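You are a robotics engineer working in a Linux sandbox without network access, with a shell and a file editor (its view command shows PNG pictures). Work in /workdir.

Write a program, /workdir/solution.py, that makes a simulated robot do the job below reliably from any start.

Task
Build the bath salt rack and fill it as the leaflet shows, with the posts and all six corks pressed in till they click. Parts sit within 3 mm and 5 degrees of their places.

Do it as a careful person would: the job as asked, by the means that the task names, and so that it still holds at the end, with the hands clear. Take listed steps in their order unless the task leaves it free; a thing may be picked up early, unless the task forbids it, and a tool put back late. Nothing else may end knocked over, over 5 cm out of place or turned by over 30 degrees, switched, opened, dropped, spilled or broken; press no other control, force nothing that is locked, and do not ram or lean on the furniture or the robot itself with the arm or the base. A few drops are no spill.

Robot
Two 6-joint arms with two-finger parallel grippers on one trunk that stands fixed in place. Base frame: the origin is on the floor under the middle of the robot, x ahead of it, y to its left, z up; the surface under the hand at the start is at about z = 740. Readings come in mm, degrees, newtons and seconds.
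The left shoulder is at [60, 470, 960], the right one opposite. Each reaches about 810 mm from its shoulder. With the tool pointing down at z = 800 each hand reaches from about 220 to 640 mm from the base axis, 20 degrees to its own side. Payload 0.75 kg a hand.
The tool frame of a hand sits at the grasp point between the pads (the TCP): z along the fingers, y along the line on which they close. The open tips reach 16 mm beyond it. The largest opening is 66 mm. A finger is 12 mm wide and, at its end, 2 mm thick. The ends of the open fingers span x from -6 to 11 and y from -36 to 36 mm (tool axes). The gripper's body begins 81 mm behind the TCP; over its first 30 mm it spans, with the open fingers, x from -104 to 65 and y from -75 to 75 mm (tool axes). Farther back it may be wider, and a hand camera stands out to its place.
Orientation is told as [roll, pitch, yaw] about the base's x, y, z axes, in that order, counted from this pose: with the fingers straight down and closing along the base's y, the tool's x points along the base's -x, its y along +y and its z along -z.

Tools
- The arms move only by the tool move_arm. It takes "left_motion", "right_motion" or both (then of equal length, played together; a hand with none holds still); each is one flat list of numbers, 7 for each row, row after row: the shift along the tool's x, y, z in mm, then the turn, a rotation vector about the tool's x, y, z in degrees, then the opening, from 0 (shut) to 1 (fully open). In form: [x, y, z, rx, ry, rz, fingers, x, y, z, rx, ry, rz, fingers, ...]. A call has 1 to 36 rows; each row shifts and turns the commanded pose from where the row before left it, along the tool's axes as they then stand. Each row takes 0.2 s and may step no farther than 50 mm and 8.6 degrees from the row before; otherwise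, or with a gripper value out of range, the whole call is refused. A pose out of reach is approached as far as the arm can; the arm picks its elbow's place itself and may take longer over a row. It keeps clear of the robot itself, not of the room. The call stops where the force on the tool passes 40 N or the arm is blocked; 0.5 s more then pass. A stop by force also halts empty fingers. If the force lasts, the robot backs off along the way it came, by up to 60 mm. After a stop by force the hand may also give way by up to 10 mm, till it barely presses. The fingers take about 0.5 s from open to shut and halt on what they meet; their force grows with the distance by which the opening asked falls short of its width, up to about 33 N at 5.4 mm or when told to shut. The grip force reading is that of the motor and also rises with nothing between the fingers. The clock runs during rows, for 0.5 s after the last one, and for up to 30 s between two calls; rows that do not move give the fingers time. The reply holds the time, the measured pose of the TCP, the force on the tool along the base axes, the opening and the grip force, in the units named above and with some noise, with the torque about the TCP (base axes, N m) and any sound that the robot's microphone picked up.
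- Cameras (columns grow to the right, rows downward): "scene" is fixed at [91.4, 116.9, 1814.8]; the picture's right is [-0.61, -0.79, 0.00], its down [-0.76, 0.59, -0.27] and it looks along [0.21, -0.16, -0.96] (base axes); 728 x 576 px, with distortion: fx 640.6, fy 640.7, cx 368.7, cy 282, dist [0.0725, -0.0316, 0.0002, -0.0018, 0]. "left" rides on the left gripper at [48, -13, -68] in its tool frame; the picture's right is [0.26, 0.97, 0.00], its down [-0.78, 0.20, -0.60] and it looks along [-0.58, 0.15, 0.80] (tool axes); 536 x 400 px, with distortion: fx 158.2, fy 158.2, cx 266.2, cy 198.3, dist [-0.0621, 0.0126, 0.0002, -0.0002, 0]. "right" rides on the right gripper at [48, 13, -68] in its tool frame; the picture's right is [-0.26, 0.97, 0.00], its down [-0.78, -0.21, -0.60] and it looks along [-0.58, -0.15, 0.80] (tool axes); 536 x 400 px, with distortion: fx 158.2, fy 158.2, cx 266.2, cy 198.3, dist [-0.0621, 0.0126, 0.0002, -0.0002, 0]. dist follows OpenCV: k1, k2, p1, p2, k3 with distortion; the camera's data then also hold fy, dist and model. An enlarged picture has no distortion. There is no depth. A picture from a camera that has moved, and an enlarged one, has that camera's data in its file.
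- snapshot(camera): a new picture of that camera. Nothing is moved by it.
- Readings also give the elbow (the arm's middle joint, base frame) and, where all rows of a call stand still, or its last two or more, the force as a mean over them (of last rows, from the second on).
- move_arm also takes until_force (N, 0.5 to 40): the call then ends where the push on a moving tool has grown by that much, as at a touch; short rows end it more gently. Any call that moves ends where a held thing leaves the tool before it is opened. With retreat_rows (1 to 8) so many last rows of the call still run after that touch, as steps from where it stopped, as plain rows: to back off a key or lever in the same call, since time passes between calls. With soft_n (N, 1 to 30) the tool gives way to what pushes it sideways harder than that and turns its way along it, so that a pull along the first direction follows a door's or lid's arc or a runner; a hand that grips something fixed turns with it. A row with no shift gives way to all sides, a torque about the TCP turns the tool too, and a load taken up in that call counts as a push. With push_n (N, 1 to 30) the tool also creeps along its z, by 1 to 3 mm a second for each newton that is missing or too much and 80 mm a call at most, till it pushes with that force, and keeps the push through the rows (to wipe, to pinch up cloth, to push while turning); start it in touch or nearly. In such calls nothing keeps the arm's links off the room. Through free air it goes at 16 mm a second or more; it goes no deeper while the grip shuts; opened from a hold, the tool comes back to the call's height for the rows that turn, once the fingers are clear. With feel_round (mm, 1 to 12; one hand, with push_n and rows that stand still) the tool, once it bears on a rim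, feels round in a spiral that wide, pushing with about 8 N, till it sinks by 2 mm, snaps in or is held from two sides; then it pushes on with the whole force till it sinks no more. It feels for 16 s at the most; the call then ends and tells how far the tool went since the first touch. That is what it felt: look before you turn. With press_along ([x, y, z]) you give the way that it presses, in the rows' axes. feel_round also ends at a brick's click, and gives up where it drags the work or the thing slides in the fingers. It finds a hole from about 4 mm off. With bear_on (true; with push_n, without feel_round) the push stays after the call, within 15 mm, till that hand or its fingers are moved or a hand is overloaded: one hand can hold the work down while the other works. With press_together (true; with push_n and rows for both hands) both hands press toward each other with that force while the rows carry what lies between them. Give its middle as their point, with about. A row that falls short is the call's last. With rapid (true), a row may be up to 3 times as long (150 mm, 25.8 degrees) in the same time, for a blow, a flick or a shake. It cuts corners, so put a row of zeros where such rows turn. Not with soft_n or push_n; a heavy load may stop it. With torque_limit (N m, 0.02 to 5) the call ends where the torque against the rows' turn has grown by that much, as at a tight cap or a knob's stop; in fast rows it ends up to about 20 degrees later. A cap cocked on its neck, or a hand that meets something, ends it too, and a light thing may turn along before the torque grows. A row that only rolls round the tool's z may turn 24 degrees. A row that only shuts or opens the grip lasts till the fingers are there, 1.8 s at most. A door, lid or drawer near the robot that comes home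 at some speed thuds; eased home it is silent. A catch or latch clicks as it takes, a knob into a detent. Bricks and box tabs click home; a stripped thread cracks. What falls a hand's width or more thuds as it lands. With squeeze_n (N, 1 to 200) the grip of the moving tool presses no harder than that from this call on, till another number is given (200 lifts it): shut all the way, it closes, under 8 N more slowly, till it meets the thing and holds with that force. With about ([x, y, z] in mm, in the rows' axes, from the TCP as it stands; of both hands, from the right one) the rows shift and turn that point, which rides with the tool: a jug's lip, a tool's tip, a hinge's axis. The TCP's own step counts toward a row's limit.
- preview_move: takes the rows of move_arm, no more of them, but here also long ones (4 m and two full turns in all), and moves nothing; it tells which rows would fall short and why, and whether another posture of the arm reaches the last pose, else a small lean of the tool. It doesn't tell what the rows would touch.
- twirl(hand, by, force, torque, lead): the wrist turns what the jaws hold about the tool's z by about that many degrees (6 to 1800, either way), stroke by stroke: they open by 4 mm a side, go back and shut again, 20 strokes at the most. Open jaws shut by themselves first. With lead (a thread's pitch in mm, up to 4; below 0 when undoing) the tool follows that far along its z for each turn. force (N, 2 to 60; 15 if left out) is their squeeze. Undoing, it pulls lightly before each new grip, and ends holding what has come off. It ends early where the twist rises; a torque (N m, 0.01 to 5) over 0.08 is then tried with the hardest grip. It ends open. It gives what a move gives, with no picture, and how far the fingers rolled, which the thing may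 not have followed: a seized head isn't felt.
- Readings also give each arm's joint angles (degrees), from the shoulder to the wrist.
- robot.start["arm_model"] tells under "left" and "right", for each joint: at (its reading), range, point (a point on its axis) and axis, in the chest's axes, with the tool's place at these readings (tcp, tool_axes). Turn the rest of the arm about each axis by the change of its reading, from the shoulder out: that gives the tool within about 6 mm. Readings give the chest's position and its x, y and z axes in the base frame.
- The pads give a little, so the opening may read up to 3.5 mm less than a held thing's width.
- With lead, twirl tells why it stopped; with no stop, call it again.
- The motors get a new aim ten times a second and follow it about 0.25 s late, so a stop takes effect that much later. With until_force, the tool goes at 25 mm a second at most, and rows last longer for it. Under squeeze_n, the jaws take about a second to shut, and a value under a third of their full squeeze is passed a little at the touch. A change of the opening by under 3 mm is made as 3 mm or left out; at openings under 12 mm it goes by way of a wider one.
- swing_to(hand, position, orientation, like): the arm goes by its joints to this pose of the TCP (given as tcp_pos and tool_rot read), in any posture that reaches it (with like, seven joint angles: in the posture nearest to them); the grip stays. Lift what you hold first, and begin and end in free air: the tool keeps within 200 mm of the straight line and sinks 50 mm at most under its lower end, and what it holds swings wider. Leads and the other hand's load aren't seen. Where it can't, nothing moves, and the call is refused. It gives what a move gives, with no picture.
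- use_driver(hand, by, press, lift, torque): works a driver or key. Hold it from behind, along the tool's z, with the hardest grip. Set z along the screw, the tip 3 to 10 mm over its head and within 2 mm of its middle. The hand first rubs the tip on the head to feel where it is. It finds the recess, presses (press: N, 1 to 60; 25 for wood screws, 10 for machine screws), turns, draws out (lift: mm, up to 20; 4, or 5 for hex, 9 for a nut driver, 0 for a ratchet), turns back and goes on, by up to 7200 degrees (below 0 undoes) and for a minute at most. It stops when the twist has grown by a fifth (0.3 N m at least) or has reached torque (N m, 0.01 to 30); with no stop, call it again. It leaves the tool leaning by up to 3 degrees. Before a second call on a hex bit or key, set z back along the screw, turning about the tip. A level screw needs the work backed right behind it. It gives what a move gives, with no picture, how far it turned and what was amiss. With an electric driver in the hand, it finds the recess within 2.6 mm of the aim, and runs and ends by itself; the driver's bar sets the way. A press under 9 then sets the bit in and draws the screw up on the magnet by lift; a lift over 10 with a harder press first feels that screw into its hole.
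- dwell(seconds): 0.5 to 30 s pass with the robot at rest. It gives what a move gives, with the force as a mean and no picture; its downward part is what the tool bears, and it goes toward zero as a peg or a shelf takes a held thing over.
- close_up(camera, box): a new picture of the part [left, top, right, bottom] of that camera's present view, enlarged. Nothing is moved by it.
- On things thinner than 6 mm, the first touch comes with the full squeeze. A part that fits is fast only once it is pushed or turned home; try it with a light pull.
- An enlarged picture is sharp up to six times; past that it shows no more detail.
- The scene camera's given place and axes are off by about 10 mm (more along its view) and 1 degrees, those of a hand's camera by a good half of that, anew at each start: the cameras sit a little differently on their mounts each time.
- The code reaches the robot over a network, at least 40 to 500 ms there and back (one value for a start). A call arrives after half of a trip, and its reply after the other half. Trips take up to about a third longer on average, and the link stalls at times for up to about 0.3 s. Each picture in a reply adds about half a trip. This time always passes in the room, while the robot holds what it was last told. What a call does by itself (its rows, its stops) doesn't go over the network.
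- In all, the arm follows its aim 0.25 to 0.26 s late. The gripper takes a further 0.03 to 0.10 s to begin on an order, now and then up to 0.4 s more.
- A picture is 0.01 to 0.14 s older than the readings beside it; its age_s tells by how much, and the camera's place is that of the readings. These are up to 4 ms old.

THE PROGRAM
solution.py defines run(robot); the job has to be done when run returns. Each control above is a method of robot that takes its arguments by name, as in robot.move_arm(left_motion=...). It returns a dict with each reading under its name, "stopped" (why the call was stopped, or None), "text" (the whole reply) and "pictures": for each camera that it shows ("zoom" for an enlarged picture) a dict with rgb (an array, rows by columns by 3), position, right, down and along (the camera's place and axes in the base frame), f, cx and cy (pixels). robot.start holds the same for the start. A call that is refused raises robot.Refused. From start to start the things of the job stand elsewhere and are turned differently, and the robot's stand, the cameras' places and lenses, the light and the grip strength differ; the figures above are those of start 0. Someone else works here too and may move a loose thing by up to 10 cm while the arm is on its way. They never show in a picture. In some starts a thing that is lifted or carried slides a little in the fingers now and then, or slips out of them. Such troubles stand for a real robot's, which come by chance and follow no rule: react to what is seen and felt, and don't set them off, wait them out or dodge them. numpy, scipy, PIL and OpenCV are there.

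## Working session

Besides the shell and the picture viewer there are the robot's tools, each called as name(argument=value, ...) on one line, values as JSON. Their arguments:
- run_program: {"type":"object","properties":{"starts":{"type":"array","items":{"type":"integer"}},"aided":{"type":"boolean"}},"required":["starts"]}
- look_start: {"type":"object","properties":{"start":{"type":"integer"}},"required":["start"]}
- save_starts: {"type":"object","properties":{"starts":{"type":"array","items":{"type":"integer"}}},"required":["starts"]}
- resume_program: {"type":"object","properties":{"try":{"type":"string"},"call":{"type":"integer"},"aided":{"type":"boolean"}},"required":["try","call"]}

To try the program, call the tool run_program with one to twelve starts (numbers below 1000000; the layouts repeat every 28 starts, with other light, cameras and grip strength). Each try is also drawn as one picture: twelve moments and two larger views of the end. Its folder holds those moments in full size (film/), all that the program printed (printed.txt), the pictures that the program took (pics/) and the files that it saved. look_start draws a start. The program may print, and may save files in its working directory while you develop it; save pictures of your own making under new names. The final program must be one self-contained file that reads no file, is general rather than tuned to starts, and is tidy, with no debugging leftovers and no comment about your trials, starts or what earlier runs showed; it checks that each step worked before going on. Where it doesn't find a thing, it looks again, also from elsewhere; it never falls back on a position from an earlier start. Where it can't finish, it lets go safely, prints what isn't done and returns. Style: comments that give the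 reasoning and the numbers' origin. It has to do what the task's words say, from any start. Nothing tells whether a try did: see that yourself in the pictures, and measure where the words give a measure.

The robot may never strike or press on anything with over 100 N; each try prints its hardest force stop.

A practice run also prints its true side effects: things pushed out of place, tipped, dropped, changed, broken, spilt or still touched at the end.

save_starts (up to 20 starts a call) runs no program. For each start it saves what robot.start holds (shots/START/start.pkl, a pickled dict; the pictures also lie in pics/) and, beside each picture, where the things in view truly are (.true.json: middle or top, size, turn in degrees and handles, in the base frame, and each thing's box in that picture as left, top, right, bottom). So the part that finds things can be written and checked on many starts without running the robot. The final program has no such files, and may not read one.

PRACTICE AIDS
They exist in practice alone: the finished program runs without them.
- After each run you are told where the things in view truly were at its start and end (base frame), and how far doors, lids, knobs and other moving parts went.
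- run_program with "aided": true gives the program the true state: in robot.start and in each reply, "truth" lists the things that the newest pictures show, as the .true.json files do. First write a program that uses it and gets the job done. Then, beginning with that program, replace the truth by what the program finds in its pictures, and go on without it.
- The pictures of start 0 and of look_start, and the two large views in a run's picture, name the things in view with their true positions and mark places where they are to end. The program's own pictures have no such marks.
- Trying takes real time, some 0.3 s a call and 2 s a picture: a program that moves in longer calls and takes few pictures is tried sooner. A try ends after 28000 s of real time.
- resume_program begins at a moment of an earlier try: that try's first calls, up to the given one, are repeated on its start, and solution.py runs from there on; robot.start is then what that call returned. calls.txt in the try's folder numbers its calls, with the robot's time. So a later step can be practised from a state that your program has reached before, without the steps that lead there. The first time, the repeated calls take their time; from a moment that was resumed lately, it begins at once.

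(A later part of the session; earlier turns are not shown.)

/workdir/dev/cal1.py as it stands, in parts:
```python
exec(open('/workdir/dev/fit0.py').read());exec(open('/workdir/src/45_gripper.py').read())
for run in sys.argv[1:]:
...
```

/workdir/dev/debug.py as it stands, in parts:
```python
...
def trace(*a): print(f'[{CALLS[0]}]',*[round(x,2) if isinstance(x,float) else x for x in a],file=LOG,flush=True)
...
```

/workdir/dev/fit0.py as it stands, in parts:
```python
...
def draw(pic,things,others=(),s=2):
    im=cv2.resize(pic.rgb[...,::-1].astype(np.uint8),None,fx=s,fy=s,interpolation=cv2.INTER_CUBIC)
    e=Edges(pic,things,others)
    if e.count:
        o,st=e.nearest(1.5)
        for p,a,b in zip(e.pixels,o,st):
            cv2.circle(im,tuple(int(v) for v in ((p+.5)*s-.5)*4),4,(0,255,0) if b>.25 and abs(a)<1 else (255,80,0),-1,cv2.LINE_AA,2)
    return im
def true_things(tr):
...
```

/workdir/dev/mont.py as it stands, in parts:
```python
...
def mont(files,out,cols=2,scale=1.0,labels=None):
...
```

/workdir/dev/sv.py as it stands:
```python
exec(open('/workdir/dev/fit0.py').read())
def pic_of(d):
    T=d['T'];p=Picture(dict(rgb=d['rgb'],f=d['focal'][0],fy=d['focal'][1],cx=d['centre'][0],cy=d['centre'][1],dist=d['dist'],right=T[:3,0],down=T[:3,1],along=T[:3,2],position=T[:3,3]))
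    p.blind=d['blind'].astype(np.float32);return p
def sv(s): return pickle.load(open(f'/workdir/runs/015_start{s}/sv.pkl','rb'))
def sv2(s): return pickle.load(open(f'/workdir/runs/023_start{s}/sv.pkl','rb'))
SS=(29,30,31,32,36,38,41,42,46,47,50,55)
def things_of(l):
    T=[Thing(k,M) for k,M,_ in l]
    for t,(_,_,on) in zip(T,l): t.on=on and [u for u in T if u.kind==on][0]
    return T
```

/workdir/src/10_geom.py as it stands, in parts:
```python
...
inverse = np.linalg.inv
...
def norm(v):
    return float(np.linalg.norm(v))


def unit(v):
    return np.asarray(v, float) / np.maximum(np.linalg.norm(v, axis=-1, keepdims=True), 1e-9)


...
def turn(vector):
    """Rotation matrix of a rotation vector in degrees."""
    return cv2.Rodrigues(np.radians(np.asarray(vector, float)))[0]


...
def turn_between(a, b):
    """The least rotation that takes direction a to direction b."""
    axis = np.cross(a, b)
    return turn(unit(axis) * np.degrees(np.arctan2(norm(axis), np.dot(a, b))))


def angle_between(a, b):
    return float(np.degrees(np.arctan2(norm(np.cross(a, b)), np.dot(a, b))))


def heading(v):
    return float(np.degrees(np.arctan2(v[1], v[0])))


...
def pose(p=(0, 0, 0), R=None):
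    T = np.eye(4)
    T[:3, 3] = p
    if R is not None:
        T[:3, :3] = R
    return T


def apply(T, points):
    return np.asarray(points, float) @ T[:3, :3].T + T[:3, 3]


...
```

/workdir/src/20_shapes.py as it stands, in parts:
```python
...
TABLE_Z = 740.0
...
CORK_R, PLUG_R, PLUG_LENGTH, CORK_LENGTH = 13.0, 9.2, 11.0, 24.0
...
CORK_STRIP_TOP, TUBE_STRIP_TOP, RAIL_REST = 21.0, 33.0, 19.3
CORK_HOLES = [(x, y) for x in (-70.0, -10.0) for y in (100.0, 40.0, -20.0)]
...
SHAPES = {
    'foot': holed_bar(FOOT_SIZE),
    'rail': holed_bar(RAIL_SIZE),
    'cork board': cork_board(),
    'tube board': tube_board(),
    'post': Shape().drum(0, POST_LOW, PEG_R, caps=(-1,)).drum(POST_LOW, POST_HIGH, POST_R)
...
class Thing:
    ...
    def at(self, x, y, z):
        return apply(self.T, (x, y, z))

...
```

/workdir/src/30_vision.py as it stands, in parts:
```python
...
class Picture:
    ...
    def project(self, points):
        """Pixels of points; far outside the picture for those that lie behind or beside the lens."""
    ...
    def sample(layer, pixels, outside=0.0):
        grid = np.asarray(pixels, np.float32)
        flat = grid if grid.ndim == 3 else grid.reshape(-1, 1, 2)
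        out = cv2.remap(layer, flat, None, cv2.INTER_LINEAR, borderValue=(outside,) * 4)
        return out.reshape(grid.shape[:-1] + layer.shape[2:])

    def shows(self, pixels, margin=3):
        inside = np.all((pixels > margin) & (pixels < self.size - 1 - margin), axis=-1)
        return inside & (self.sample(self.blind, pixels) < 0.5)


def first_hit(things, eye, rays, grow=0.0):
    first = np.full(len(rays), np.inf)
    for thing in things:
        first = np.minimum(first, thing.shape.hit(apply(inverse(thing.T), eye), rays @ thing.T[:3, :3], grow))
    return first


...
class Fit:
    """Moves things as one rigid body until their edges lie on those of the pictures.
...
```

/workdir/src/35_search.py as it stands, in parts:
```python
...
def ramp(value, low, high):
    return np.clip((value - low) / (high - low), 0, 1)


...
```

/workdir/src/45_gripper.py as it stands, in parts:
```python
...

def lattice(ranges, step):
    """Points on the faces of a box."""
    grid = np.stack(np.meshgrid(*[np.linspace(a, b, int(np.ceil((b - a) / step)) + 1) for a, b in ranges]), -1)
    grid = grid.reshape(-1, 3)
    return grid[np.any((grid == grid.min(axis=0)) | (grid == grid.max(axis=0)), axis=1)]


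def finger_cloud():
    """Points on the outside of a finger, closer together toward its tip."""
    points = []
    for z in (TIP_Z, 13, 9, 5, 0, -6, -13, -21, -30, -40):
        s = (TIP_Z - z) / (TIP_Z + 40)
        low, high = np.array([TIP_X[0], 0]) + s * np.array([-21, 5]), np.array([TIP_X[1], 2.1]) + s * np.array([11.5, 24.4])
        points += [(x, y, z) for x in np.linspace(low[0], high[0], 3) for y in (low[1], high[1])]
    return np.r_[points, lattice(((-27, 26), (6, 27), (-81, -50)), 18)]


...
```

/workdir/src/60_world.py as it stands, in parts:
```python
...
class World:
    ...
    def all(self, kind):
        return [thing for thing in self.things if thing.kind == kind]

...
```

View /tmp/m.png

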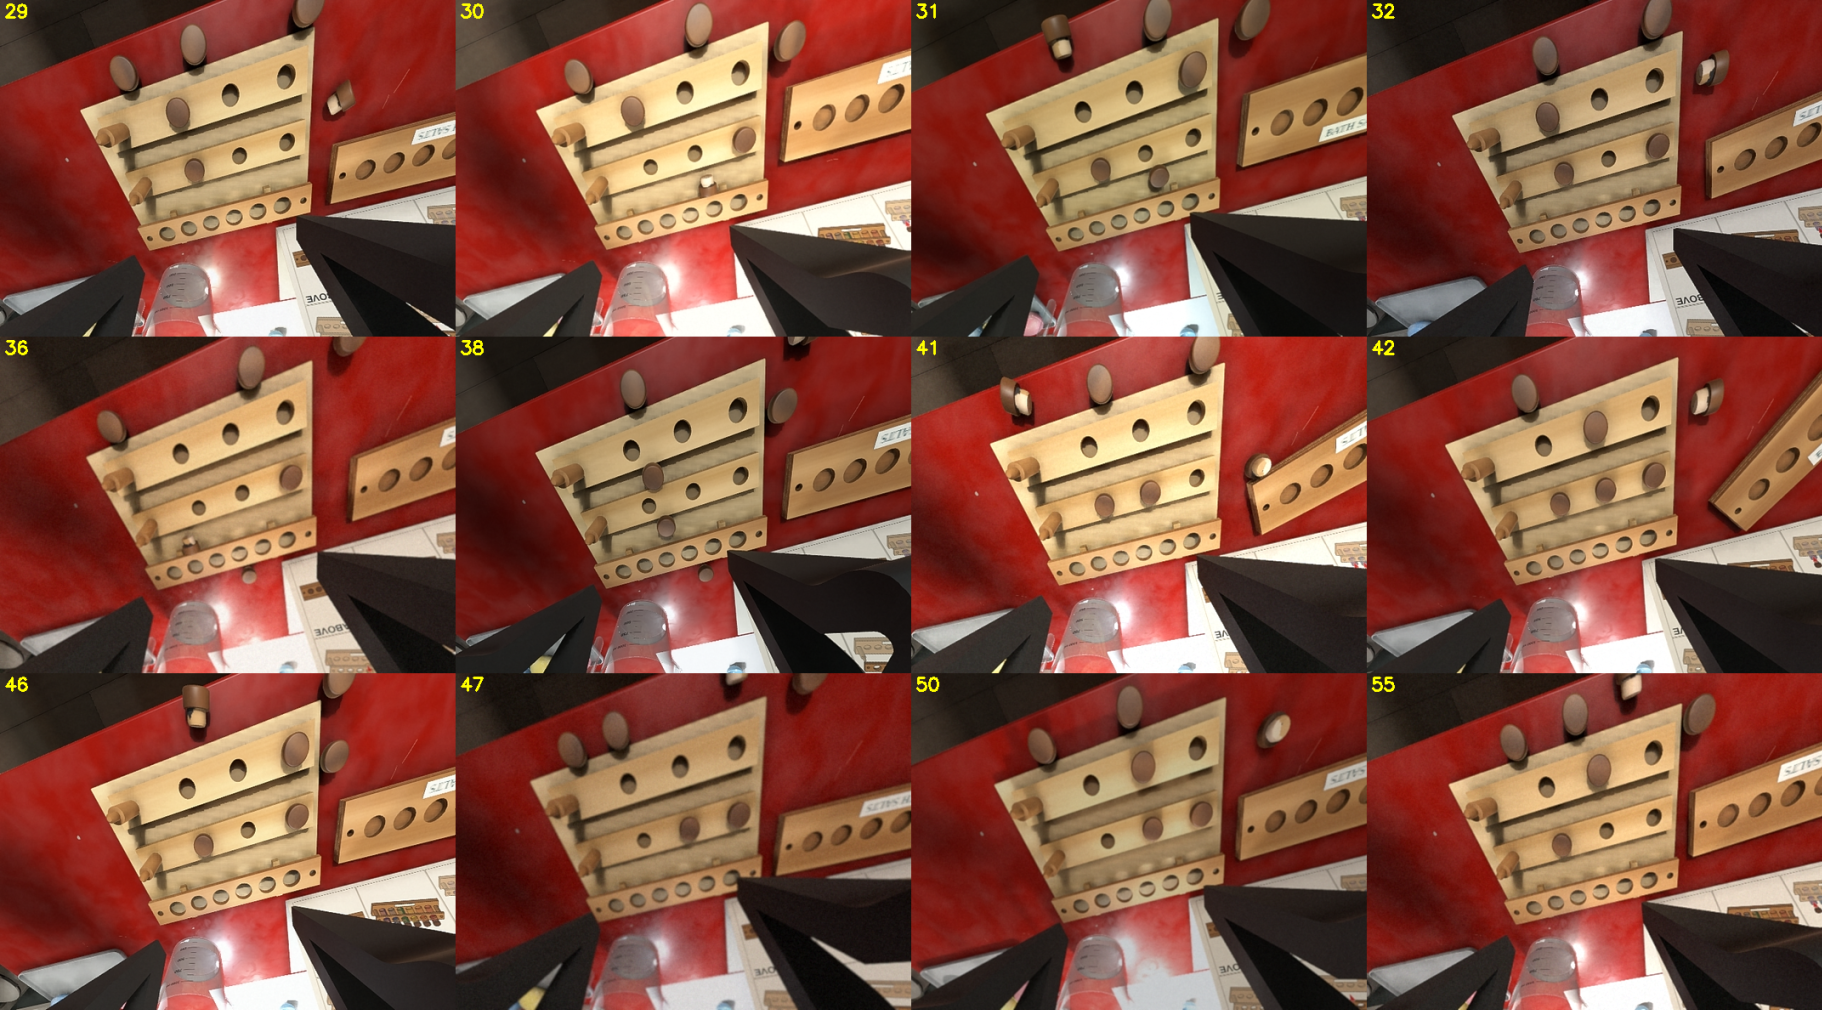

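```bash
cd /workdir; cat >> src/35_search.py <<'E'
def floor_map(things, corner, size):
    """The height of whatever is highest, for each square millimetre of a patch of the table."""
    cells = np.stack(np.meshgrid(np.arange(size), np.arange(size), [0.0], indexing='ij'), -1).reshape(-1, 3)
    eye = np.r_[corner[:2] + size / 2, 1e5]
    depth = first_hit(things, eye, cells + (*corner[:2], TABLE_Z) - eye)
    return (eye[2] + np.minimum(depth, 1) * (TABLE_Z - eye[2])).reshape(size, size)


class Clues:
    """How much each pixel of a picture looks like a cork's head and like its plug, from -1 to 1.

    All is counted from the boards' pale wood, which takes the camera's colour cast and exposure out.
    A head is 0.1 redder than that wood, 0.1 less yellow and 0.55 darker; a plug is much like the wood.
    """

    def __init__(self, picture, things):
        self.picture = picture
        colour = np.dstack([picture.tint, np.log(picture.smooth.mean(axis=2) + 12)])
        samples = []
        for board in things:
            if board.kind in ('cork board', 'tube board'):
                for middle, half in board.shape.boxes[1:3]:
                    points = apply(board.T, middle + half * lattice([(-0.8, 0.8), (-0.9, 0.9), (1, 1)], 0.05))
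                    pixels = picture.project(points)
                    seen = picture.shows(pixels) & (first_hit(things, picture.eye, points - picture.eye) > 0.99)
                    samples.append(picture.sample(colour, pixels)[seen])
        self.usable = sum(map(len, samples)) > 100
        red, yellow, light = np.moveaxis(colour - (np.median(np.concatenate(samples), axis=0) if self.usable else 0), -1, 0)
        not_table = 1 - ramp(red - yellow, 0.5, 0.7)
        head = (ramp(red - yellow, 0.07, 0.15) * ramp(red, -0.02, 0.04) * ramp(yellow, -0.29, -0.21)
                * ramp(light, -1.6, -1.3) * ramp(-light, 0.12, 0.28) * not_table)
        plug = (1 - ramp(red - yellow, 0.25, 0.45)) * ramp(light, -0.75, -0.3) * (1 - head)
        self.head = (2 * head - 1).astype(np.float32)
        # The part of a plug that lies in the head's shadow tells nothing either way.
        self.plug = (plug - np.maximum(1 - not_table, 0.5 * head)).astype(np.float32)
        self.depth = None
        self.explain(things)

    def explain(self, things):
        """Notes how far along each pixel's ray the first known thing is, and which pixels show a cork."""
        picture, step = self.picture, 2
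        columns, rows = [np.arange(step / 2 - 0.5, n, step) for n in picture.size]
        rays = unit(picture.rays(np.stack(np.meshgrid(columns, rows), axis=-1)))
        solid, cork = [cv2.resize(np.minimum(hit, 5e3).reshape(len(rows), -1).astype(np.float32), tuple(picture.size),
                                  interpolation=cv2.INTER_NEAREST)
                       for hit in (first_hit(things, picture.eye, rays),
                                   first_hit([t for t in things if t.kind in ('cork', 'post', 'tube')], picture.eye, rays, 1.5))]
        self.depth = solid if self.depth is None else np.minimum(self.depth, solid)
        self.head[cork < 5e3] = np.minimum(self.head[cork < 5e3], 0)
        self.plug[solid < 5e3] = np.minimum(self.plug[solid < 5e3], 0.15)

    def blobs(self):
        """The places and areas (mm^2) of patches that look like part of a cork's head."""
        picture, found = self.picture, []
        mask = cv2.morphologyEx(((self.head > 0.2) & (picture.blind < 0.1)).astype(np.uint8), cv2.MORPH_OPEN, np.ones((3, 3)))
        thickness = cv2.distanceTransform(mask, cv2.DIST_L2, 3)
        for row, column in np.argwhere((thickness >= cv2.dilate(thickness, np.ones((15, 15)))) & (thickness > 1.9)):
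            ray = picture.rays([column, row])[0]
            if unit(ray)[2] < -0.4:
                reach = min(self.depth[row, column] / norm(ray), (TABLE_Z - picture.eye[2]) / ray[2]) + 17 / ray[2]
                found.append((thickness[row, column] * reach / picture.focal[0], picture.eye + reach * ray))
        return found

    def score(self, shape, R, places):
        """For a cork turned by R at each of the places: the area (mm^2) that speaks for it, less that against."""
        picture, middle = self.picture, places.mean(axis=0) + R[:, 2] * shape.height / 2
        along = unit(middle - picture.eye)
        steps = np.arange(-shape.radius, shape.radius, 2.0)
        sheet = np.stack(np.meshgrid(steps, steps, [0.0]), -1).reshape(-1, 3) @ turn_between(Z, along).T
        eye, rays = (picture.eye - places.mean(axis=0)) @ R, (middle + sheet - picture.eye) @ R
        hit = shape.hit(eye, rays)
        skin = eye + rays[hit < np.inf] * hit[hit < np.inf, None]
        points = places[:, None] + skin @ R.T
        pixels = picture.project(points)
        seen = picture.shows(pixels) & (picture.sample(self.depth, pixels) > np.linalg.norm(points - picture.eye, axis=-1) - 3)
        likeness = np.where(skin[:, 2] > PLUG_LENGTH - 0.01, picture.sample(self.head, pixels), picture.sample(self.plug, pixels))
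        return 4 * np.sum(seen * likeness, axis=1), 4 * np.sum(seen, axis=1)


# A cork rests on its plug, on its head, on its head's side, or on the rims of both, which tips it by 22 degrees.
CORK_RESTS = [np.eye(3), turn(180 * X)] + [turn(a * Z) @ turn(tilt * Y) for tilt in (90, 68) for a in range(0, 360, 20)]


def guess_cork(clues, things, near):
    """The resting poses near a point that best explain the pictures: area for, area seen, pose; best first."""
    shape, reach, guesses = SHAPES['cork'], 36, []
    floor = floor_map(things, near - reach, 2 * reach + 1)
    steps = np.arange(-12, 13, 2.0)
    shifts = np.stack(np.meshgrid(steps, steps, [0.0]), -1).reshape(-1, 3)
    for R in CORK_RESTS:
        rim = (shape.fixed[::2, 0] - 17.5 * Z) @ R.T
        cells = np.clip(np.rint(shifts[:, None, :2] + 0.95 * rim[:, :2] + reach).astype(int), 0, 2 * reach)
        heights = np.max(floor[cells[..., 0], cells[..., 1]] - rim[:, 2], axis=1)
        places = np.c_[near[:2] + shifts[:, :2], heights] - 17.5 * R[:, 2]
        if R[2, 2] > 0.99:
            holes = [board.at(x, y, CORK_STRIP_TOP - PLUG_LENGTH) for board in things if board.kind == 'cork board'
                     for x, y in CORK_HOLES]
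            places = np.array([hole for hole in holes if norm((hole - near)[:2]) < 20] + list(places))
        good, seen = np.sum([clue.score(shape, R, places) for clue in clues], axis=0)
        guesses.append((good.max(), seen[good.argmax()], pose(places[good.argmax()], R)))
    return sorted(guesses, key=lambda guess: -guess[0])


E
cat > dev/t10.py <<'E'
exec(open('/workdir/dev/sv.py').read())
ims=[]
for s in [int(a) for a in sys.argv[1:]] or SS:
    d=sv2(s);TT=true_things(d['truth']);tcb=[t for t in TT if t.kind=='cork board'][0]
    W=things_of(d['corks1'][1]);cb=[t for t in W if t.kind=='cork board'][0];G=cb.T@inverse(tcb.T)
    P=[]
    for k in('corks0','corks1'):
        p=pic_of(d[k][0][0]);c0=[t for t in things_of(d[k][1]) if t.kind=='cork board'][0];p.T=cb.T@inverse(c0.T)@p.T;P.append(p)
    t0=time.time();C=[Clues(p,W) for p in P]
    vis=(np.dstack([0*C[0].head,np.maximum(C[0].plug,0)*.6,np.maximum(C[0].head,0)])*255).astype(np.uint8)
    tried=[];out=[]
    for it in range(14):
        B=[b for c in C for b in c.blobs() if b[0]>2.5 and all(norm((b[1]-t)[:2])>9 for t in tried) and -143<(b[1]-cb.T[:3,3])[0]<150]
        if not B: break
        th,near=max(B,key=lambda b:b[0]);tried.append(near)
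        g=guess_cork(C,W,near);ck=Thing('cork',g[0][2])
        tr=min([t for t in d['truth'] if 'cork' in t['name']],key=lambda t:norm(apply(G,t['centre'])-ck.middle))
        err=ck.middle-apply(G,tr['centre'])
        alt=[x for x in g if angle_between(x[2][:3,2],ck.axis)>45][0]
        ok=g[0][0]>0.3*g[0][1] and g[0][0]>150
        if ok or norm(err)<10: out.append(f"{'' if ok else 'REJ '}{int(g[0][0])}/{int(g[0][1])}({int(alt[0])}) T{angle_between(ck.axis,Z):.0f}/{tr['tilt']} e{norm(err):.0f}"+(f" az{heading(ck.axis):.0f}/{tr['yaw']:.0f}" if 20<tr['tilt']<100 else ''))
        else: out.append(f"[{int(g[0][0])}/{int(g[0][1])}]")
        if ok:
            W.append(ck)
            for c in C: c.explain([ck])
    print(s,round(time.time()-t0,1),' | '.join(out))
    ims+=[vis]
mont(ims,'/tmp/m.png',4,0.8)
E
python3 dev/t10.py
```

```text
Traceback (most recent call last):
  File "/workdir/dev/t10.py", line 9, in <module>
    t0=time.time();C=[Clues(p,W) for p in P]
                      ~~~~~^^^^^
  File "<string>", line 84, in __init__
NameError: name 'lattice' is not defined
```

View /tmp/m.png

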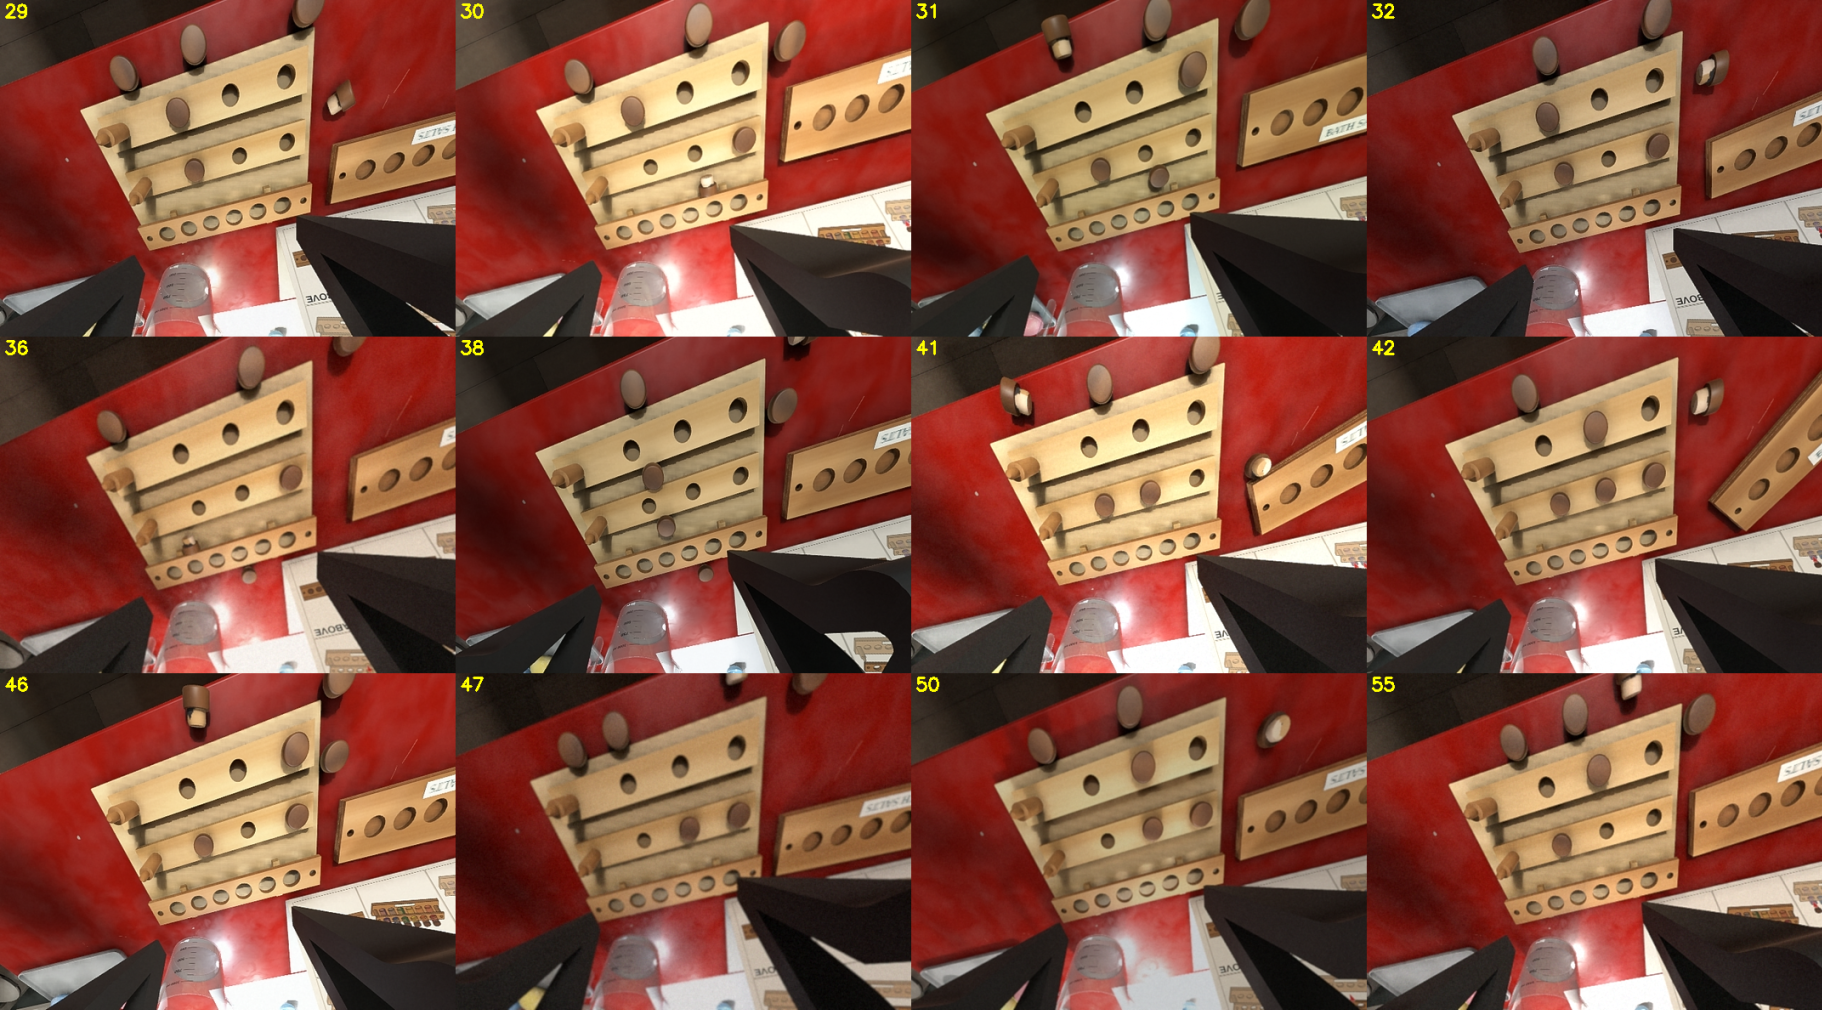

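```bash
cd /workdir; python3 - <<'E'
s=open('src/45_gripper.py').read()
a=s.index("def lattice(");b=s.index("def finger_cloud")
f=s[a:b];open('src/45_gripper.py','w').write(s[:a]+s[b:])
open('src/10_geom.py','a').write(f)
E
python3 dev/t10.py
```

```text
29 3.6 523/620(429) T0/0 e0 | 755/984(717) T0/0 e1 | 937/1196(832) T0/0 e1 | 740/1220(734) T0/0 e0 | 608/1308(597) T68/0 e12 | 775/1116(236) T68/68 e1 az120/21 | [-125/1248] | [143/1372] | 279/536(46) T180/68 e148 az-90/21 | [-168/1308] | [-102/1236] | [341/1172] | [-246/1364] | [325/1120]
30 3.3 985/1244(858) T0/0 e1 | 1029/1312(978) T0/0 e1 | 535/624(450) T0/0 e1 | 777/1220(768) T0/0 e0 | 562/1248(549) T90/0 e12 | 260/528(249) T90/0 e41 | REJ 287/1324(76) T90/90 e1 az0/-92 | [185/664] | [193/656] | [-37/1380] | [-34/1292] | [128/688] | [-75/1304] | [-20/1284]
31 3.4 755/1188(686) T0/0 e1 | 987/1228(941) T0/0 e1 | 647/1300(629) T68/0 e12 | 644/1324(600) T90/0 e12 | 474/1252(471) T68/9 e6 | 380/616(221) T90/90 e1 az180/88 | [-66/1376] | [-76/1364] | [4/1300] | [5/1292] | [-108/1332] | [-105/1316] | [-127/1308] | 263/556(21) T180/9 e116
32 3.4 914/1160(846) T0/0 e1 | 732/1216(723) T0/0 e0 | 649/1320(631) T68/0 e12 | 704/1124(627) T0/0 e1 | 566/1324(523) T90/0 e12 | 699/1160(287) T68/90 e3 az80/179 | [-181/1184] | [-73/1312] | [-130/1112] | [-136/1356] | [-130/1360] | [-155/1360] | [152/1028] | [260/1156]
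36 3.4 1053/1248(976) T0/0 e1 | 523/636(473) T0/0 e1 | 684/868(661) T0/0 e1 | 630/1312(581) T90/0 e12 | 574/1208(497) T90/0 e2 | REJ 208/1352(125) T90/90 e2 az0/90 | [8/1196] | [7/1196] | [31/1320] | [-88/1348] | [-96/1356] | [26/1332] | [-159/1356] | [-242/1040]
38 3.3 1002/1312(915) T0/0 e1 | 983/1192(869) T0/0 e1 | 755/1340(736) T68/10 e7 | 790/1332(786) T68/0 e7 | REJ 130/1296(111) T90/10 e9 | [-6/1368] | 356/620(119) T68/90 e4 az100/5 | [3/1376] | [-114/1324] | [32/1308] | [32/1300] | [-112/1336] | [-121/1344] | [-288/1128]
41 3.4 901/1160(841) T0/0 e1 | 1005/1188(821) T0/0 e0 | 708/1320(695) T68/0 e13 | 673/1248(660) T90/0 e12 | 380/548(167) T68/90 e2 az-120/150 | 552/1324(-46) T180/180 e1 | [-90/1376] | [-191/1020] | [-164/1108] | [30/200] | [-180/1360] | [-133/1348] | [-118/1328] | [-152/1116]
42 3.3 720/960(657) T0/0 e1 | 620/1300(591) T68/0 e12 | 578/1260(571) T90/0 e12 | 610/1344(596) T68/0 e12 | 528/1252(518) T90/0 e12 | 696/1140(313) T68/90 e4 az100/0 | [207/1228] | [-136/1192] | [138/920] | [178/760] | [184/740] | [172/972] | [-67/1352] | [-139/1184]
46 3.3 672/956(643) T0/0 e1 | 907/1336(858) T0/0 e1 | 631/1324(613) T68/0 e12 | 550/1248(531) T90/0 e12 | 566/1328(527) T90/0 e12 | 633/1048(375) T90/90 e1 az160/-108 | [-90/1308] | [325/1208] | [338/1160] | [305/1184] | [309/1152] | [198/992] | [-175/1356] | [-110/556]
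47 3.3 512/628(455) T0/0 e1 | 934/1040(824) T0/0 e1 | 688/892(683) T0/0 e1 | 534/1256(516) T90/0 e12 | 592/1248(586) T90/0 e12 | 460/612(266) T90/90 e1 az180/-93 | [216/960] | [163/1028] | [-43/1308] | [-23/1332] | [-187/1344] | [-199/1336] | 241/560(18) T180/0 e123 | [-31/1308]
50 3.3 591/616(483) T0/0 e1 | 1141/1224(933) T0/0 e1 | 634/1236(625) T68/0 e13 | 622/1256(612) T90/0 e12 | 561/1244(553) T90/0 e13 | 706/1288(86) T180/180 e1 | [-56/1308] | [-140/644] | [-204/1328] | [-226/1324] | 281/548(69) T180/0 e123 | [-61/1344] | [-97/1312] | [224/1180]
55 3.3 917/1216(769) T0/0 e0 | 719/864(587) T0/0 e1 | 1001/1304(919) T0/0 e1 | 677/1220(648) T0/0 e0 | 676/1316(652) T68/0 e12 | 571/764(307) T90/90 e1 az180/93 | [-116/1176] | [-37/1384] | [-33/1360] | [-31/1272] | [245/1044] | [-337/1352] | [-55/1308] | 222/684(-22) T180/0 e162
```

View /tmp/m.png

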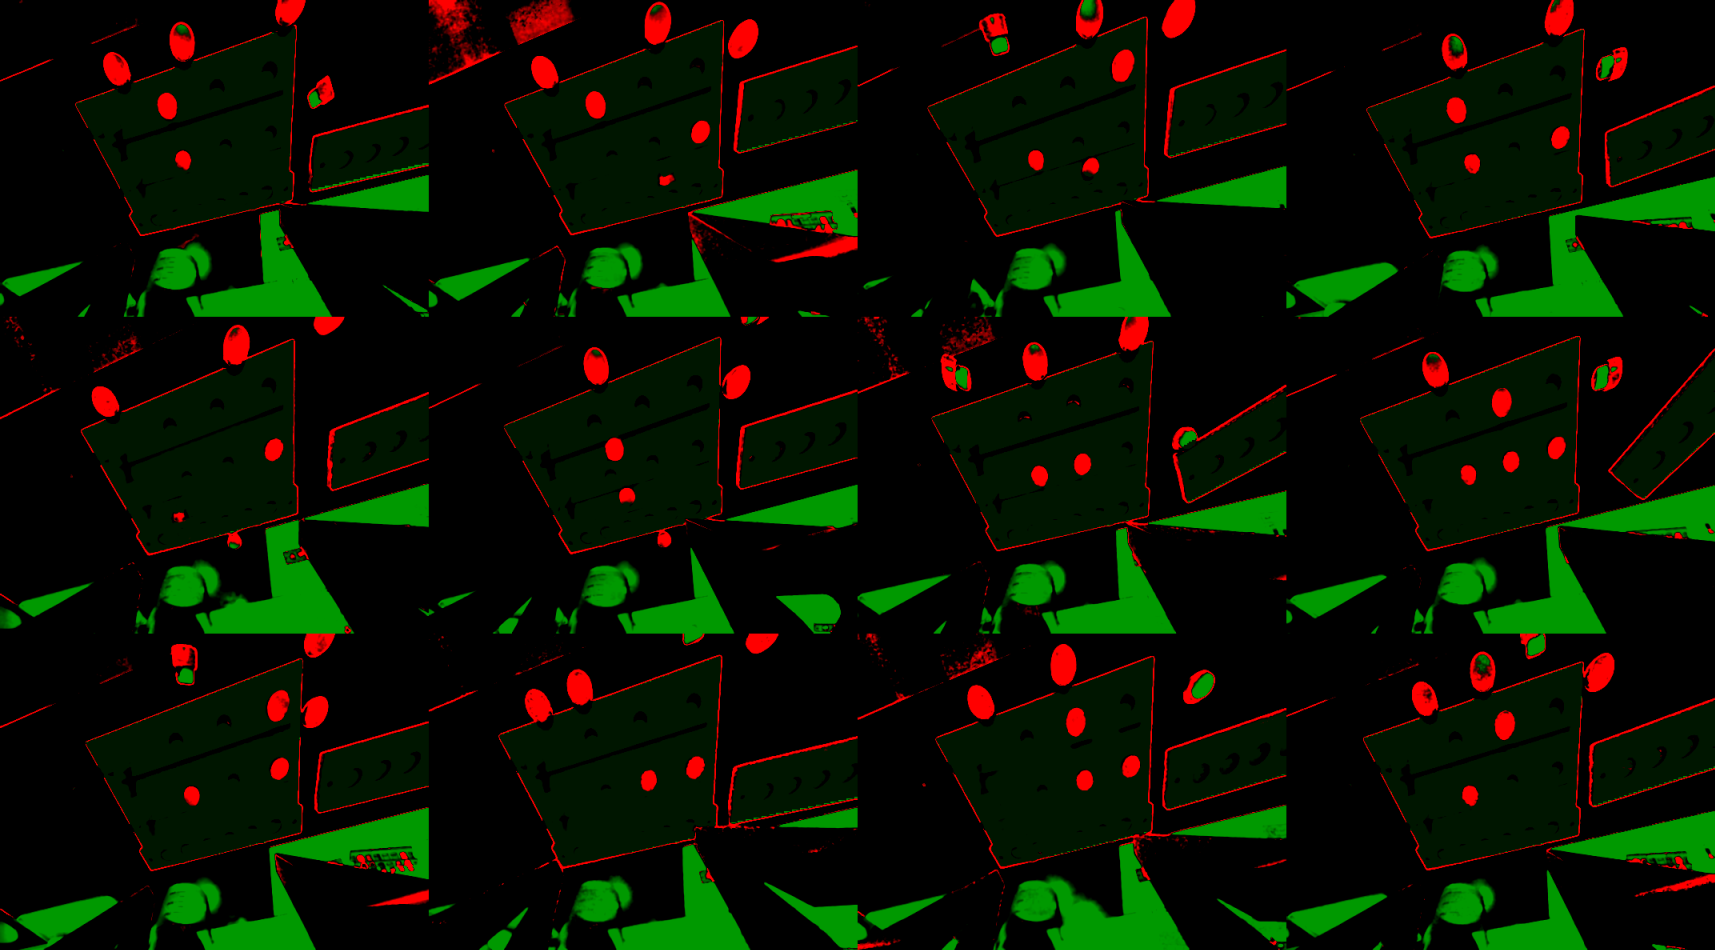

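```bash
cd /workdir; python3 - <<'E'
s=open('src/35_search.py').read()
a=s.index("        not_table = 1 - ramp");b=s.index("        self.depth = None")
s=s[:a]+'''        table, bright = ramp(red - yellow, 0.5, 0.75), ramp(light, -0.32, -0.15)
        head = (ramp(red - yellow, 0.07, 0.15) * ramp(red, -0.02, 0.04) * ramp(yellow, -0.3, -0.22)
                * ramp(light, -1.6, -1.3) * (1 - bright) * (1 - table))
        plug = (1 - ramp(red - yellow, 0.25, 0.45)) * ramp(light, -0.75, -0.3) * (1 - head)
        # Shaded wood, a head's side and a plug in its head's shadow look alike, and count for little.
        self.head = (1.15 * head - 0.15 - 0.85 * np.maximum(table, bright)).astype(np.float32)
        self.plug = (plug - np.maximum(table, 0.4 * head)).astype(np.float32)
'''+s[b:]
s=s.replace("np.minimum(self.plug[solid < 5e3], 0.15)","np.minimum(self.plug[solid < 5e3], 0)")
s+='''def identify_cork(clues, things, near):
    """The cork near a point, or None.  The best few guesses are fitted by their edges, which decide."""
    best, tested = (0.0, None), []
    for good, seen, T in guess_cork(clues, things, near):
        if len(tested) == 5 or good < max(100, 0.15 * seen):
            break
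        # Lying guesses come in dozens; only unlike ones are worth a fit.
        if any(angle_between(T[:3, 2], axis) < 50 for axis in tested):
            continue
        tested.append(T[:3, 2])
        cork, lying = Thing('cork', T), abs(T[2, 2]) < 0.9
        fit = Fit([clue.picture for clue in clues], [cork], things, cork.middle,
                  np.diag([1.5, 1.5, 1.0, 6, 6, 10] if lying else [1.5, 1.5, 1.0, 4, 4, 0.1]))
        good, seen = np.sum([clue.score(cork.shape, cork.T[:3, :3], cork.T[None, :3, 3]) for clue in clues], axis=0)[:, 0]
        merit = good / max(seen, 300) + 1.5 * fit.match * min(1, fit.count / 30)
        trace('    guess', angle_between(cork.axis, Z), heading(cork.axis), good, seen, fit.match, fit.count, merit)
        if merit > best[0]:
            best = merit, cork
    return best


'''
open('src/35_search.py','w').write(s)
s=open('dev/t10.py').read()
a=s.index("        g=guess_cork");b=s.index("        if ok:\n")
s=s[:a]+'''        LOGS.clear();m,ck=identify_cork(C,W,near)
        if ck is None: continue
        tr=min([t for t in d['truth'] if 'cork' in t['name']],key=lambda t:norm(apply(G,t['centre'])-ck.middle))
        err=ck.middle-apply(G,tr['centre']);ok=m>1.0
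        alt=sorted([l[-1] for l in LOGS]+[0])[-2]
        if norm(err)<15: out.append(f"{'' if ok else 'REJ '}{m:.2f}({alt:.2f}) T{angle_between(ck.axis,Z):.0f}/{tr['tilt']} e{norm(err):.0f}"+(f" az{heading(ck.axis):.0f}/{tr['yaw']:.0f}" if 20<tr['tilt']<100 else ''))
        else: out.append(f"[{m:.2f}]")
'''+s[b:]
s=s.replace("ims=[]\n","ims=[];LOGS=[]\ndef trace(*a): LOGS.append(a)\n")
open('dev/t10.py','w').write(s)
E
python3 dev/t10.py
```

```text
29 4.3 2.18(1.47) T0/0 e1 | 2.14(1.39) T0/0 e1 | 1.97(1.08) T2/0 e1 | 1.75(1.27) T1/0 e0 | 1.94(1.21) T1/0 e1 | 1.86(0.73) T69/68 e0 az115/21 | [0.25]
30 4.1 2.26(1.68) T0/0 e1 | 1.94(1.32) T1/0 e1 | 2.28(1.38) T0/0 e1 | 1.79(1.20) T1/0 e0 | 1.99(1.16) T2/0 e1 | 1.16(0.00) T88/90 e1 az-4/-92
31 4.1 1.98(1.23) T2/0 e0 | 2.24(1.61) T1/0 e1 | 1.98(1.18) T2/0 e1 | 1.84(1.12) T1/0 e1 | 1.63(1.02) T3/9 e3 | 1.75(1.49) T80/90 e2 az177/88
32 4.1 2.19(1.44) T0/0 e1 | 1.84(1.07) T2/0 e0 | 1.90(1.24) T2/0 e0 | 1.94(1.29) T2/0 e1 | 1.95(1.22) T2/0 e1 | 1.87(0.85) T88/90 e1 az88/179
36 4.7 2.02(1.29) T1/0 e0 | 2.22(1.45) T0/0 e1 | 2.18(1.69) T1/0 e0 | 1.95(1.16) T2/0 e1 | 1.07(1.00) T179/0 e6 | 1.26(0.68) T87/90 e0 az2/90 | [0.58] | [0.64] | [0.66]
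38 4.3 2.10(1.61) T0/0 e1 | 1.96(1.19) T2/0 e0 | 1.78(1.17) T4/10 e1 | 1.93(1.68) T1/0 e1 | 1.47(1.09) T5/10 e3 | [0.49] | 1.50(0.64) T72/90 e3 az99/5
41 4.6 2.13(1.39) T0/0 e1 | 1.96(1.11) T2/0 e1 | 2.02(1.23) T2/0 e1 | 1.85(1.11) T1/0 e1 | [0.57] | [0.85] | 1.62(0.98) T75/90 e2 az-121/150 | 1.60(0.00) T179/180 e1 | [0.76]
42 4.7 2.00(1.18) T1/0 e1 | 1.75(1.03) T3/0 e0 | 1.90(1.05) T1/0 e1 | 1.85(1.11) T1/0 e1 | 1.88(1.16) T2/0 e1 | 1.89(0.80) T85/90 e2 az90/0 | [0.41]
46 4.6 2.17(1.55) T0/0 e0 | 2.08(1.55) T1/0 e1 | 1.97(1.25) T2/0 e1 | 1.95(1.15) T2/0 e1 | 1.96(1.10) T0/0 e1 | 1.99(1.72) T90/90 e1 az162/-108
47 4.8 2.10(1.68) T1/0 e1 | 2.24(1.36) T1/0 e1 | 2.00(1.24) T2/0 e1 | 1.78(1.10) T2/0 e0 | 1.78(1.16) T1/0 e1 | 1.67(0.75) T90/90 e1 az177/-93 | [0.48] | [0.56]
50 5.1 2.21(1.40) T1/0 e0 | 2.15(1.34) T2/0 e1 | 1.87(1.18) T1/0 e0 | 1.85(1.12) T1/0 e1 | 1.80(1.11) T2/0 e0 | [0.83] | 1.86(0.81) T179/180 e1 | [0.87] | [0.51] | [0.53]
55 4.6 2.09(1.31) T1/0 e1 | 1.86(1.15) T4/0 e0 | 2.13(1.65) T0/0 e1 | 1.98(1.25) T2/0 e1 | 1.79(1.14) T4/0 e0 | 1.74(1.30) T89/90 e1 az-176/93
```

```bash
cd /workdir; cat > dev/t11.py <<'E'
exec(open('/workdir/dev/sv.py').read())
ims=[]
for s in SS:
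    d=sv2(s);ps,l=d['tubes2'];W=things_of(l);p=pic_of(ps[0]);tb=[t for t in W if t.kind=='tube board'][0]
    F=np.log(p.smooth+12);o=[]
    ref=np.median(p.sample(F,p.project(apply(tb.T,[(x,y,33) for x in(-60,-30,30,60) for y in range(-100,100,5)]))),0)
    for t in [t for t in W if t.kind=='tube']:
        side=unit(np.cross(Z,p.eye-t.middle));front=np.cross(side,Z)
        pts=np.array([t.at(0,0,z)+a*side+9*front for z in range(32,76,3) for a in(-5,-2.5,0,2.5,5)])
        px=p.project(pts);ok=p.shows(px)&(first_hit([u for u in W if u is not t],p.eye,pts-p.eye,1)>1)
        v=np.median(p.sample(F,px)[ok],0)-ref+np.array([.2,0,-.35]);a,b=v[0]-(v[1]+v[2])/2,(v[1]-v[2])*.866
        o.append(f"{heading((a,b)):5.0f}/{np.hypot(a,b):.2f}/{ok.sum()}")
    print(s,*o)
    if s in(29,30,47,41): ims.append(draw(p,[t for t in W if t.kind=='tube'],[tb],1)); ims.append(d['tubes'][0][0]['rgb'][...,::-1])
mont(ims,'/tmp/m.png',4,0.85)
E
python3 dev/t11.py
```

```text
29    44/0.47/75    28/0.13/75    31/0.43/75   -34/0.16/75    10/0.48/75    94/0.24/75
30    44/0.45/75    31/0.19/75    33/0.39/75   -10/0.16/75    14/0.44/75    88/0.24/75
31    44/0.46/75    26/0.13/75    30/0.45/75   -44/0.15/75     9/0.46/75    96/0.23/75
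32    44/0.45/75    -5/0.07/75    30/0.44/75   -26/0.14/75     9/0.46/75    96/0.23/75
36    46/0.48/75    36/0.16/75    34/0.48/75   -16/0.16/75    14/0.52/75    88/0.28/75
38    44/0.45/75    13/0.08/75    27/0.43/75   -30/0.14/75     9/0.42/75    97/0.22/75
41    42/0.43/75    12/0.10/75    31/0.40/75   -22/0.14/75    11/0.43/75    90/0.23/75
42    45/0.46/75    26/0.13/75    30/0.44/75   -22/0.14/75    11/0.45/75    93/0.24/75
46    43/0.45/75    26/0.13/75    32/0.45/75   -24/0.16/75    10/0.46/75    90/0.24/75
47    43/0.45/75    27/0.11/75    30/0.43/75   -29/0.15/75     8/0.48/75    92/0.22/75
50    44/0.51/75    33/0.21/75    33/0.50/75    -3/0.21/75    15/0.55/75    75/0.30/75
55    43/0.44/75    25/0.12/75    30/0.43/75   -35/0.14/75    11/0.45/75    96/0.22/75
```

View /tmp/m.png

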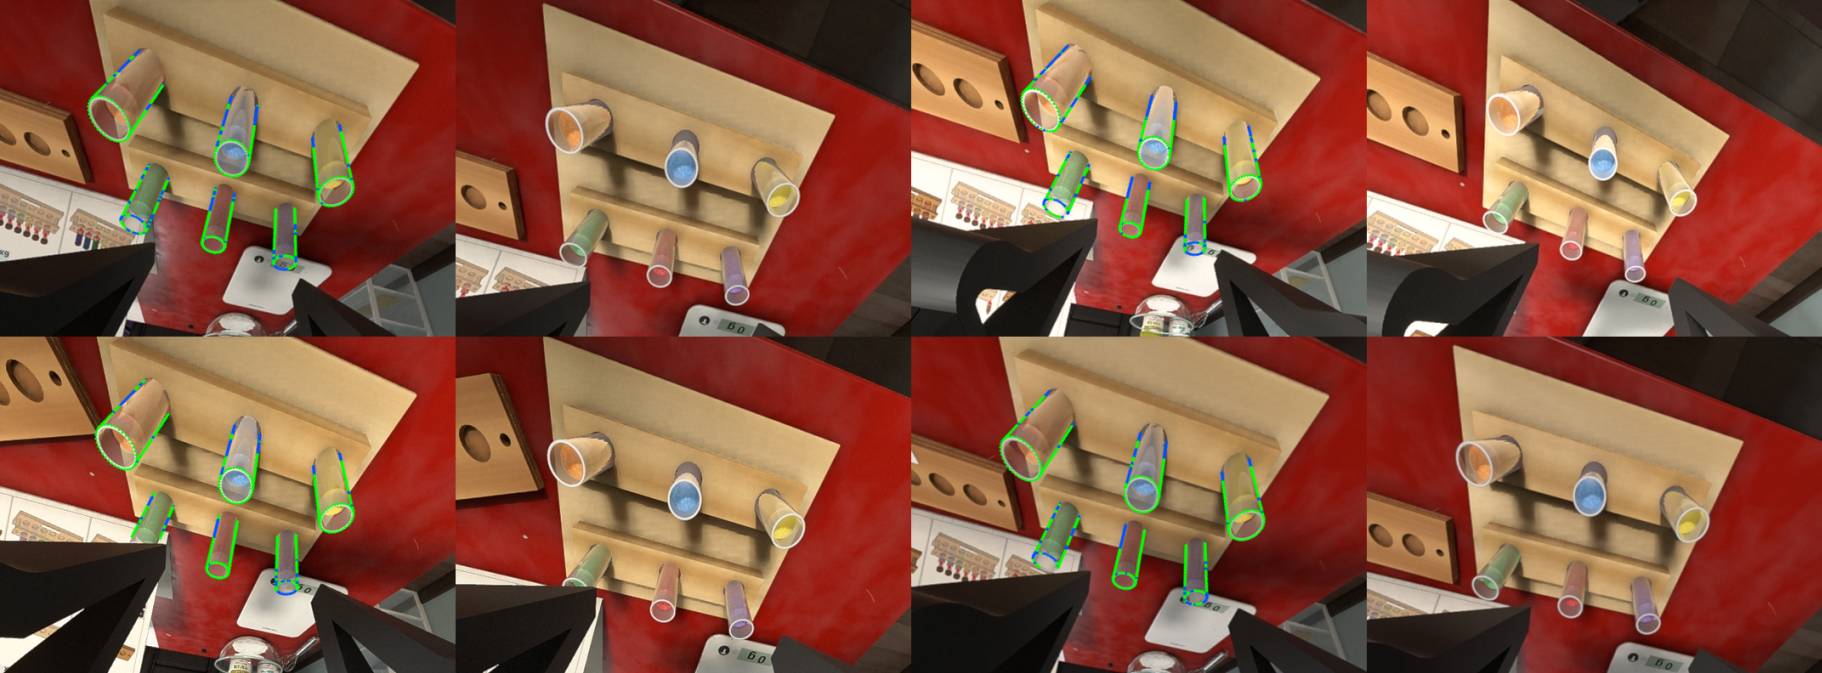

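```bash
cd /workdir; cat > dev/t11.py <<'E'
exec(open('/workdir/dev/sv.py').read())
for lev in (85,92):
  for s in SS[::2]:
    d=sv2(s);ps,l=d['tubes'];W=things_of(l);p=pic_of(ps[0]);tb=[t for t in W if t.kind=='tube board'][0]
    F=np.log(p.smooth+12);o=[]
    ref=np.median(p.sample(F,p.project(apply(tb.T,[(x,y,33) for x in(-60,-30,30,60) for y in range(-100,100,5)]))),0)
    for t in [t for t in W if t.kind=='tube']:
        pts=np.array([t.at(x,y,lev) for x in range(-8,9) for y in range(-8,9) if x*x+y*y<=64])
        up=pts+(p.eye-pts)*((110-lev)/(p.eye-pts)[:,2:])
        px=p.project(pts);ok=p.shows(px)&(np.linalg.norm(up-t.at(0,0,110),axis=1)<8.5)
        v=np.median(p.sample(F,px)[ok],0)-ref+np.array([.2,0,-.35]);a,b=v[0]-(v[1]+v[2])/2,(v[1]-v[2])*.866
        o.append(f"{heading((a,b)):5.0f}/{np.hypot(a,b):.2f}/{ok.sum()}")
    print(s,*o)
E
python3 dev/t11.py 2>&1 | grep -v Warn
```

```text
  return _methods._mean(a, axis=axis, dtype=dtype,
  ret = um.true_divide(
29    54/0.82/67  -154/0.43/147    33/0.71/66   nan/nan/0     2/0.73/8   nan/nan/0
31    54/0.81/72  -153/0.44/160    32/0.68/69   nan/nan/0     2/0.79/15   nan/nan/0
36    54/0.84/68  -155/0.43/140    34/0.74/54   nan/nan/0     4/0.62/7   nan/nan/0
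41    54/0.83/69  -153/0.42/153    34/0.73/70   nan/nan/0     4/0.73/13   nan/nan/0
46    54/0.83/73  -154/0.40/148    35/0.72/59   nan/nan/0     5/0.67/12   nan/nan/0
50    52/0.89/58  -152/0.37/143    33/0.75/66   nan/nan/0     5/0.53/8   nan/nan/0
29    54/0.84/104  -154/0.42/166    33/0.72/104   -86/0.29/33     2/0.73/53   115/0.31/32
31    54/0.81/109  -153/0.45/173    32/0.70/107   -89/0.32/36     2/0.82/63   121/0.34/36
36    54/0.83/104  -155/0.42/159    34/0.72/95   -85/0.27/31     4/0.64/49   109/0.31/26
41    54/0.83/104  -154/0.42/168    34/0.74/105   -88/0.29/35     3/0.75/59   nan/nan/0
46    55/0.82/110  -155/0.41/164    35/0.71/101   -88/0.27/36     4/0.73/57   111/0.31/30
50    52/0.87/100  -151/0.37/162    32/0.74/104   -77/0.26/27     5/0.53/50   106/0.32/29
```

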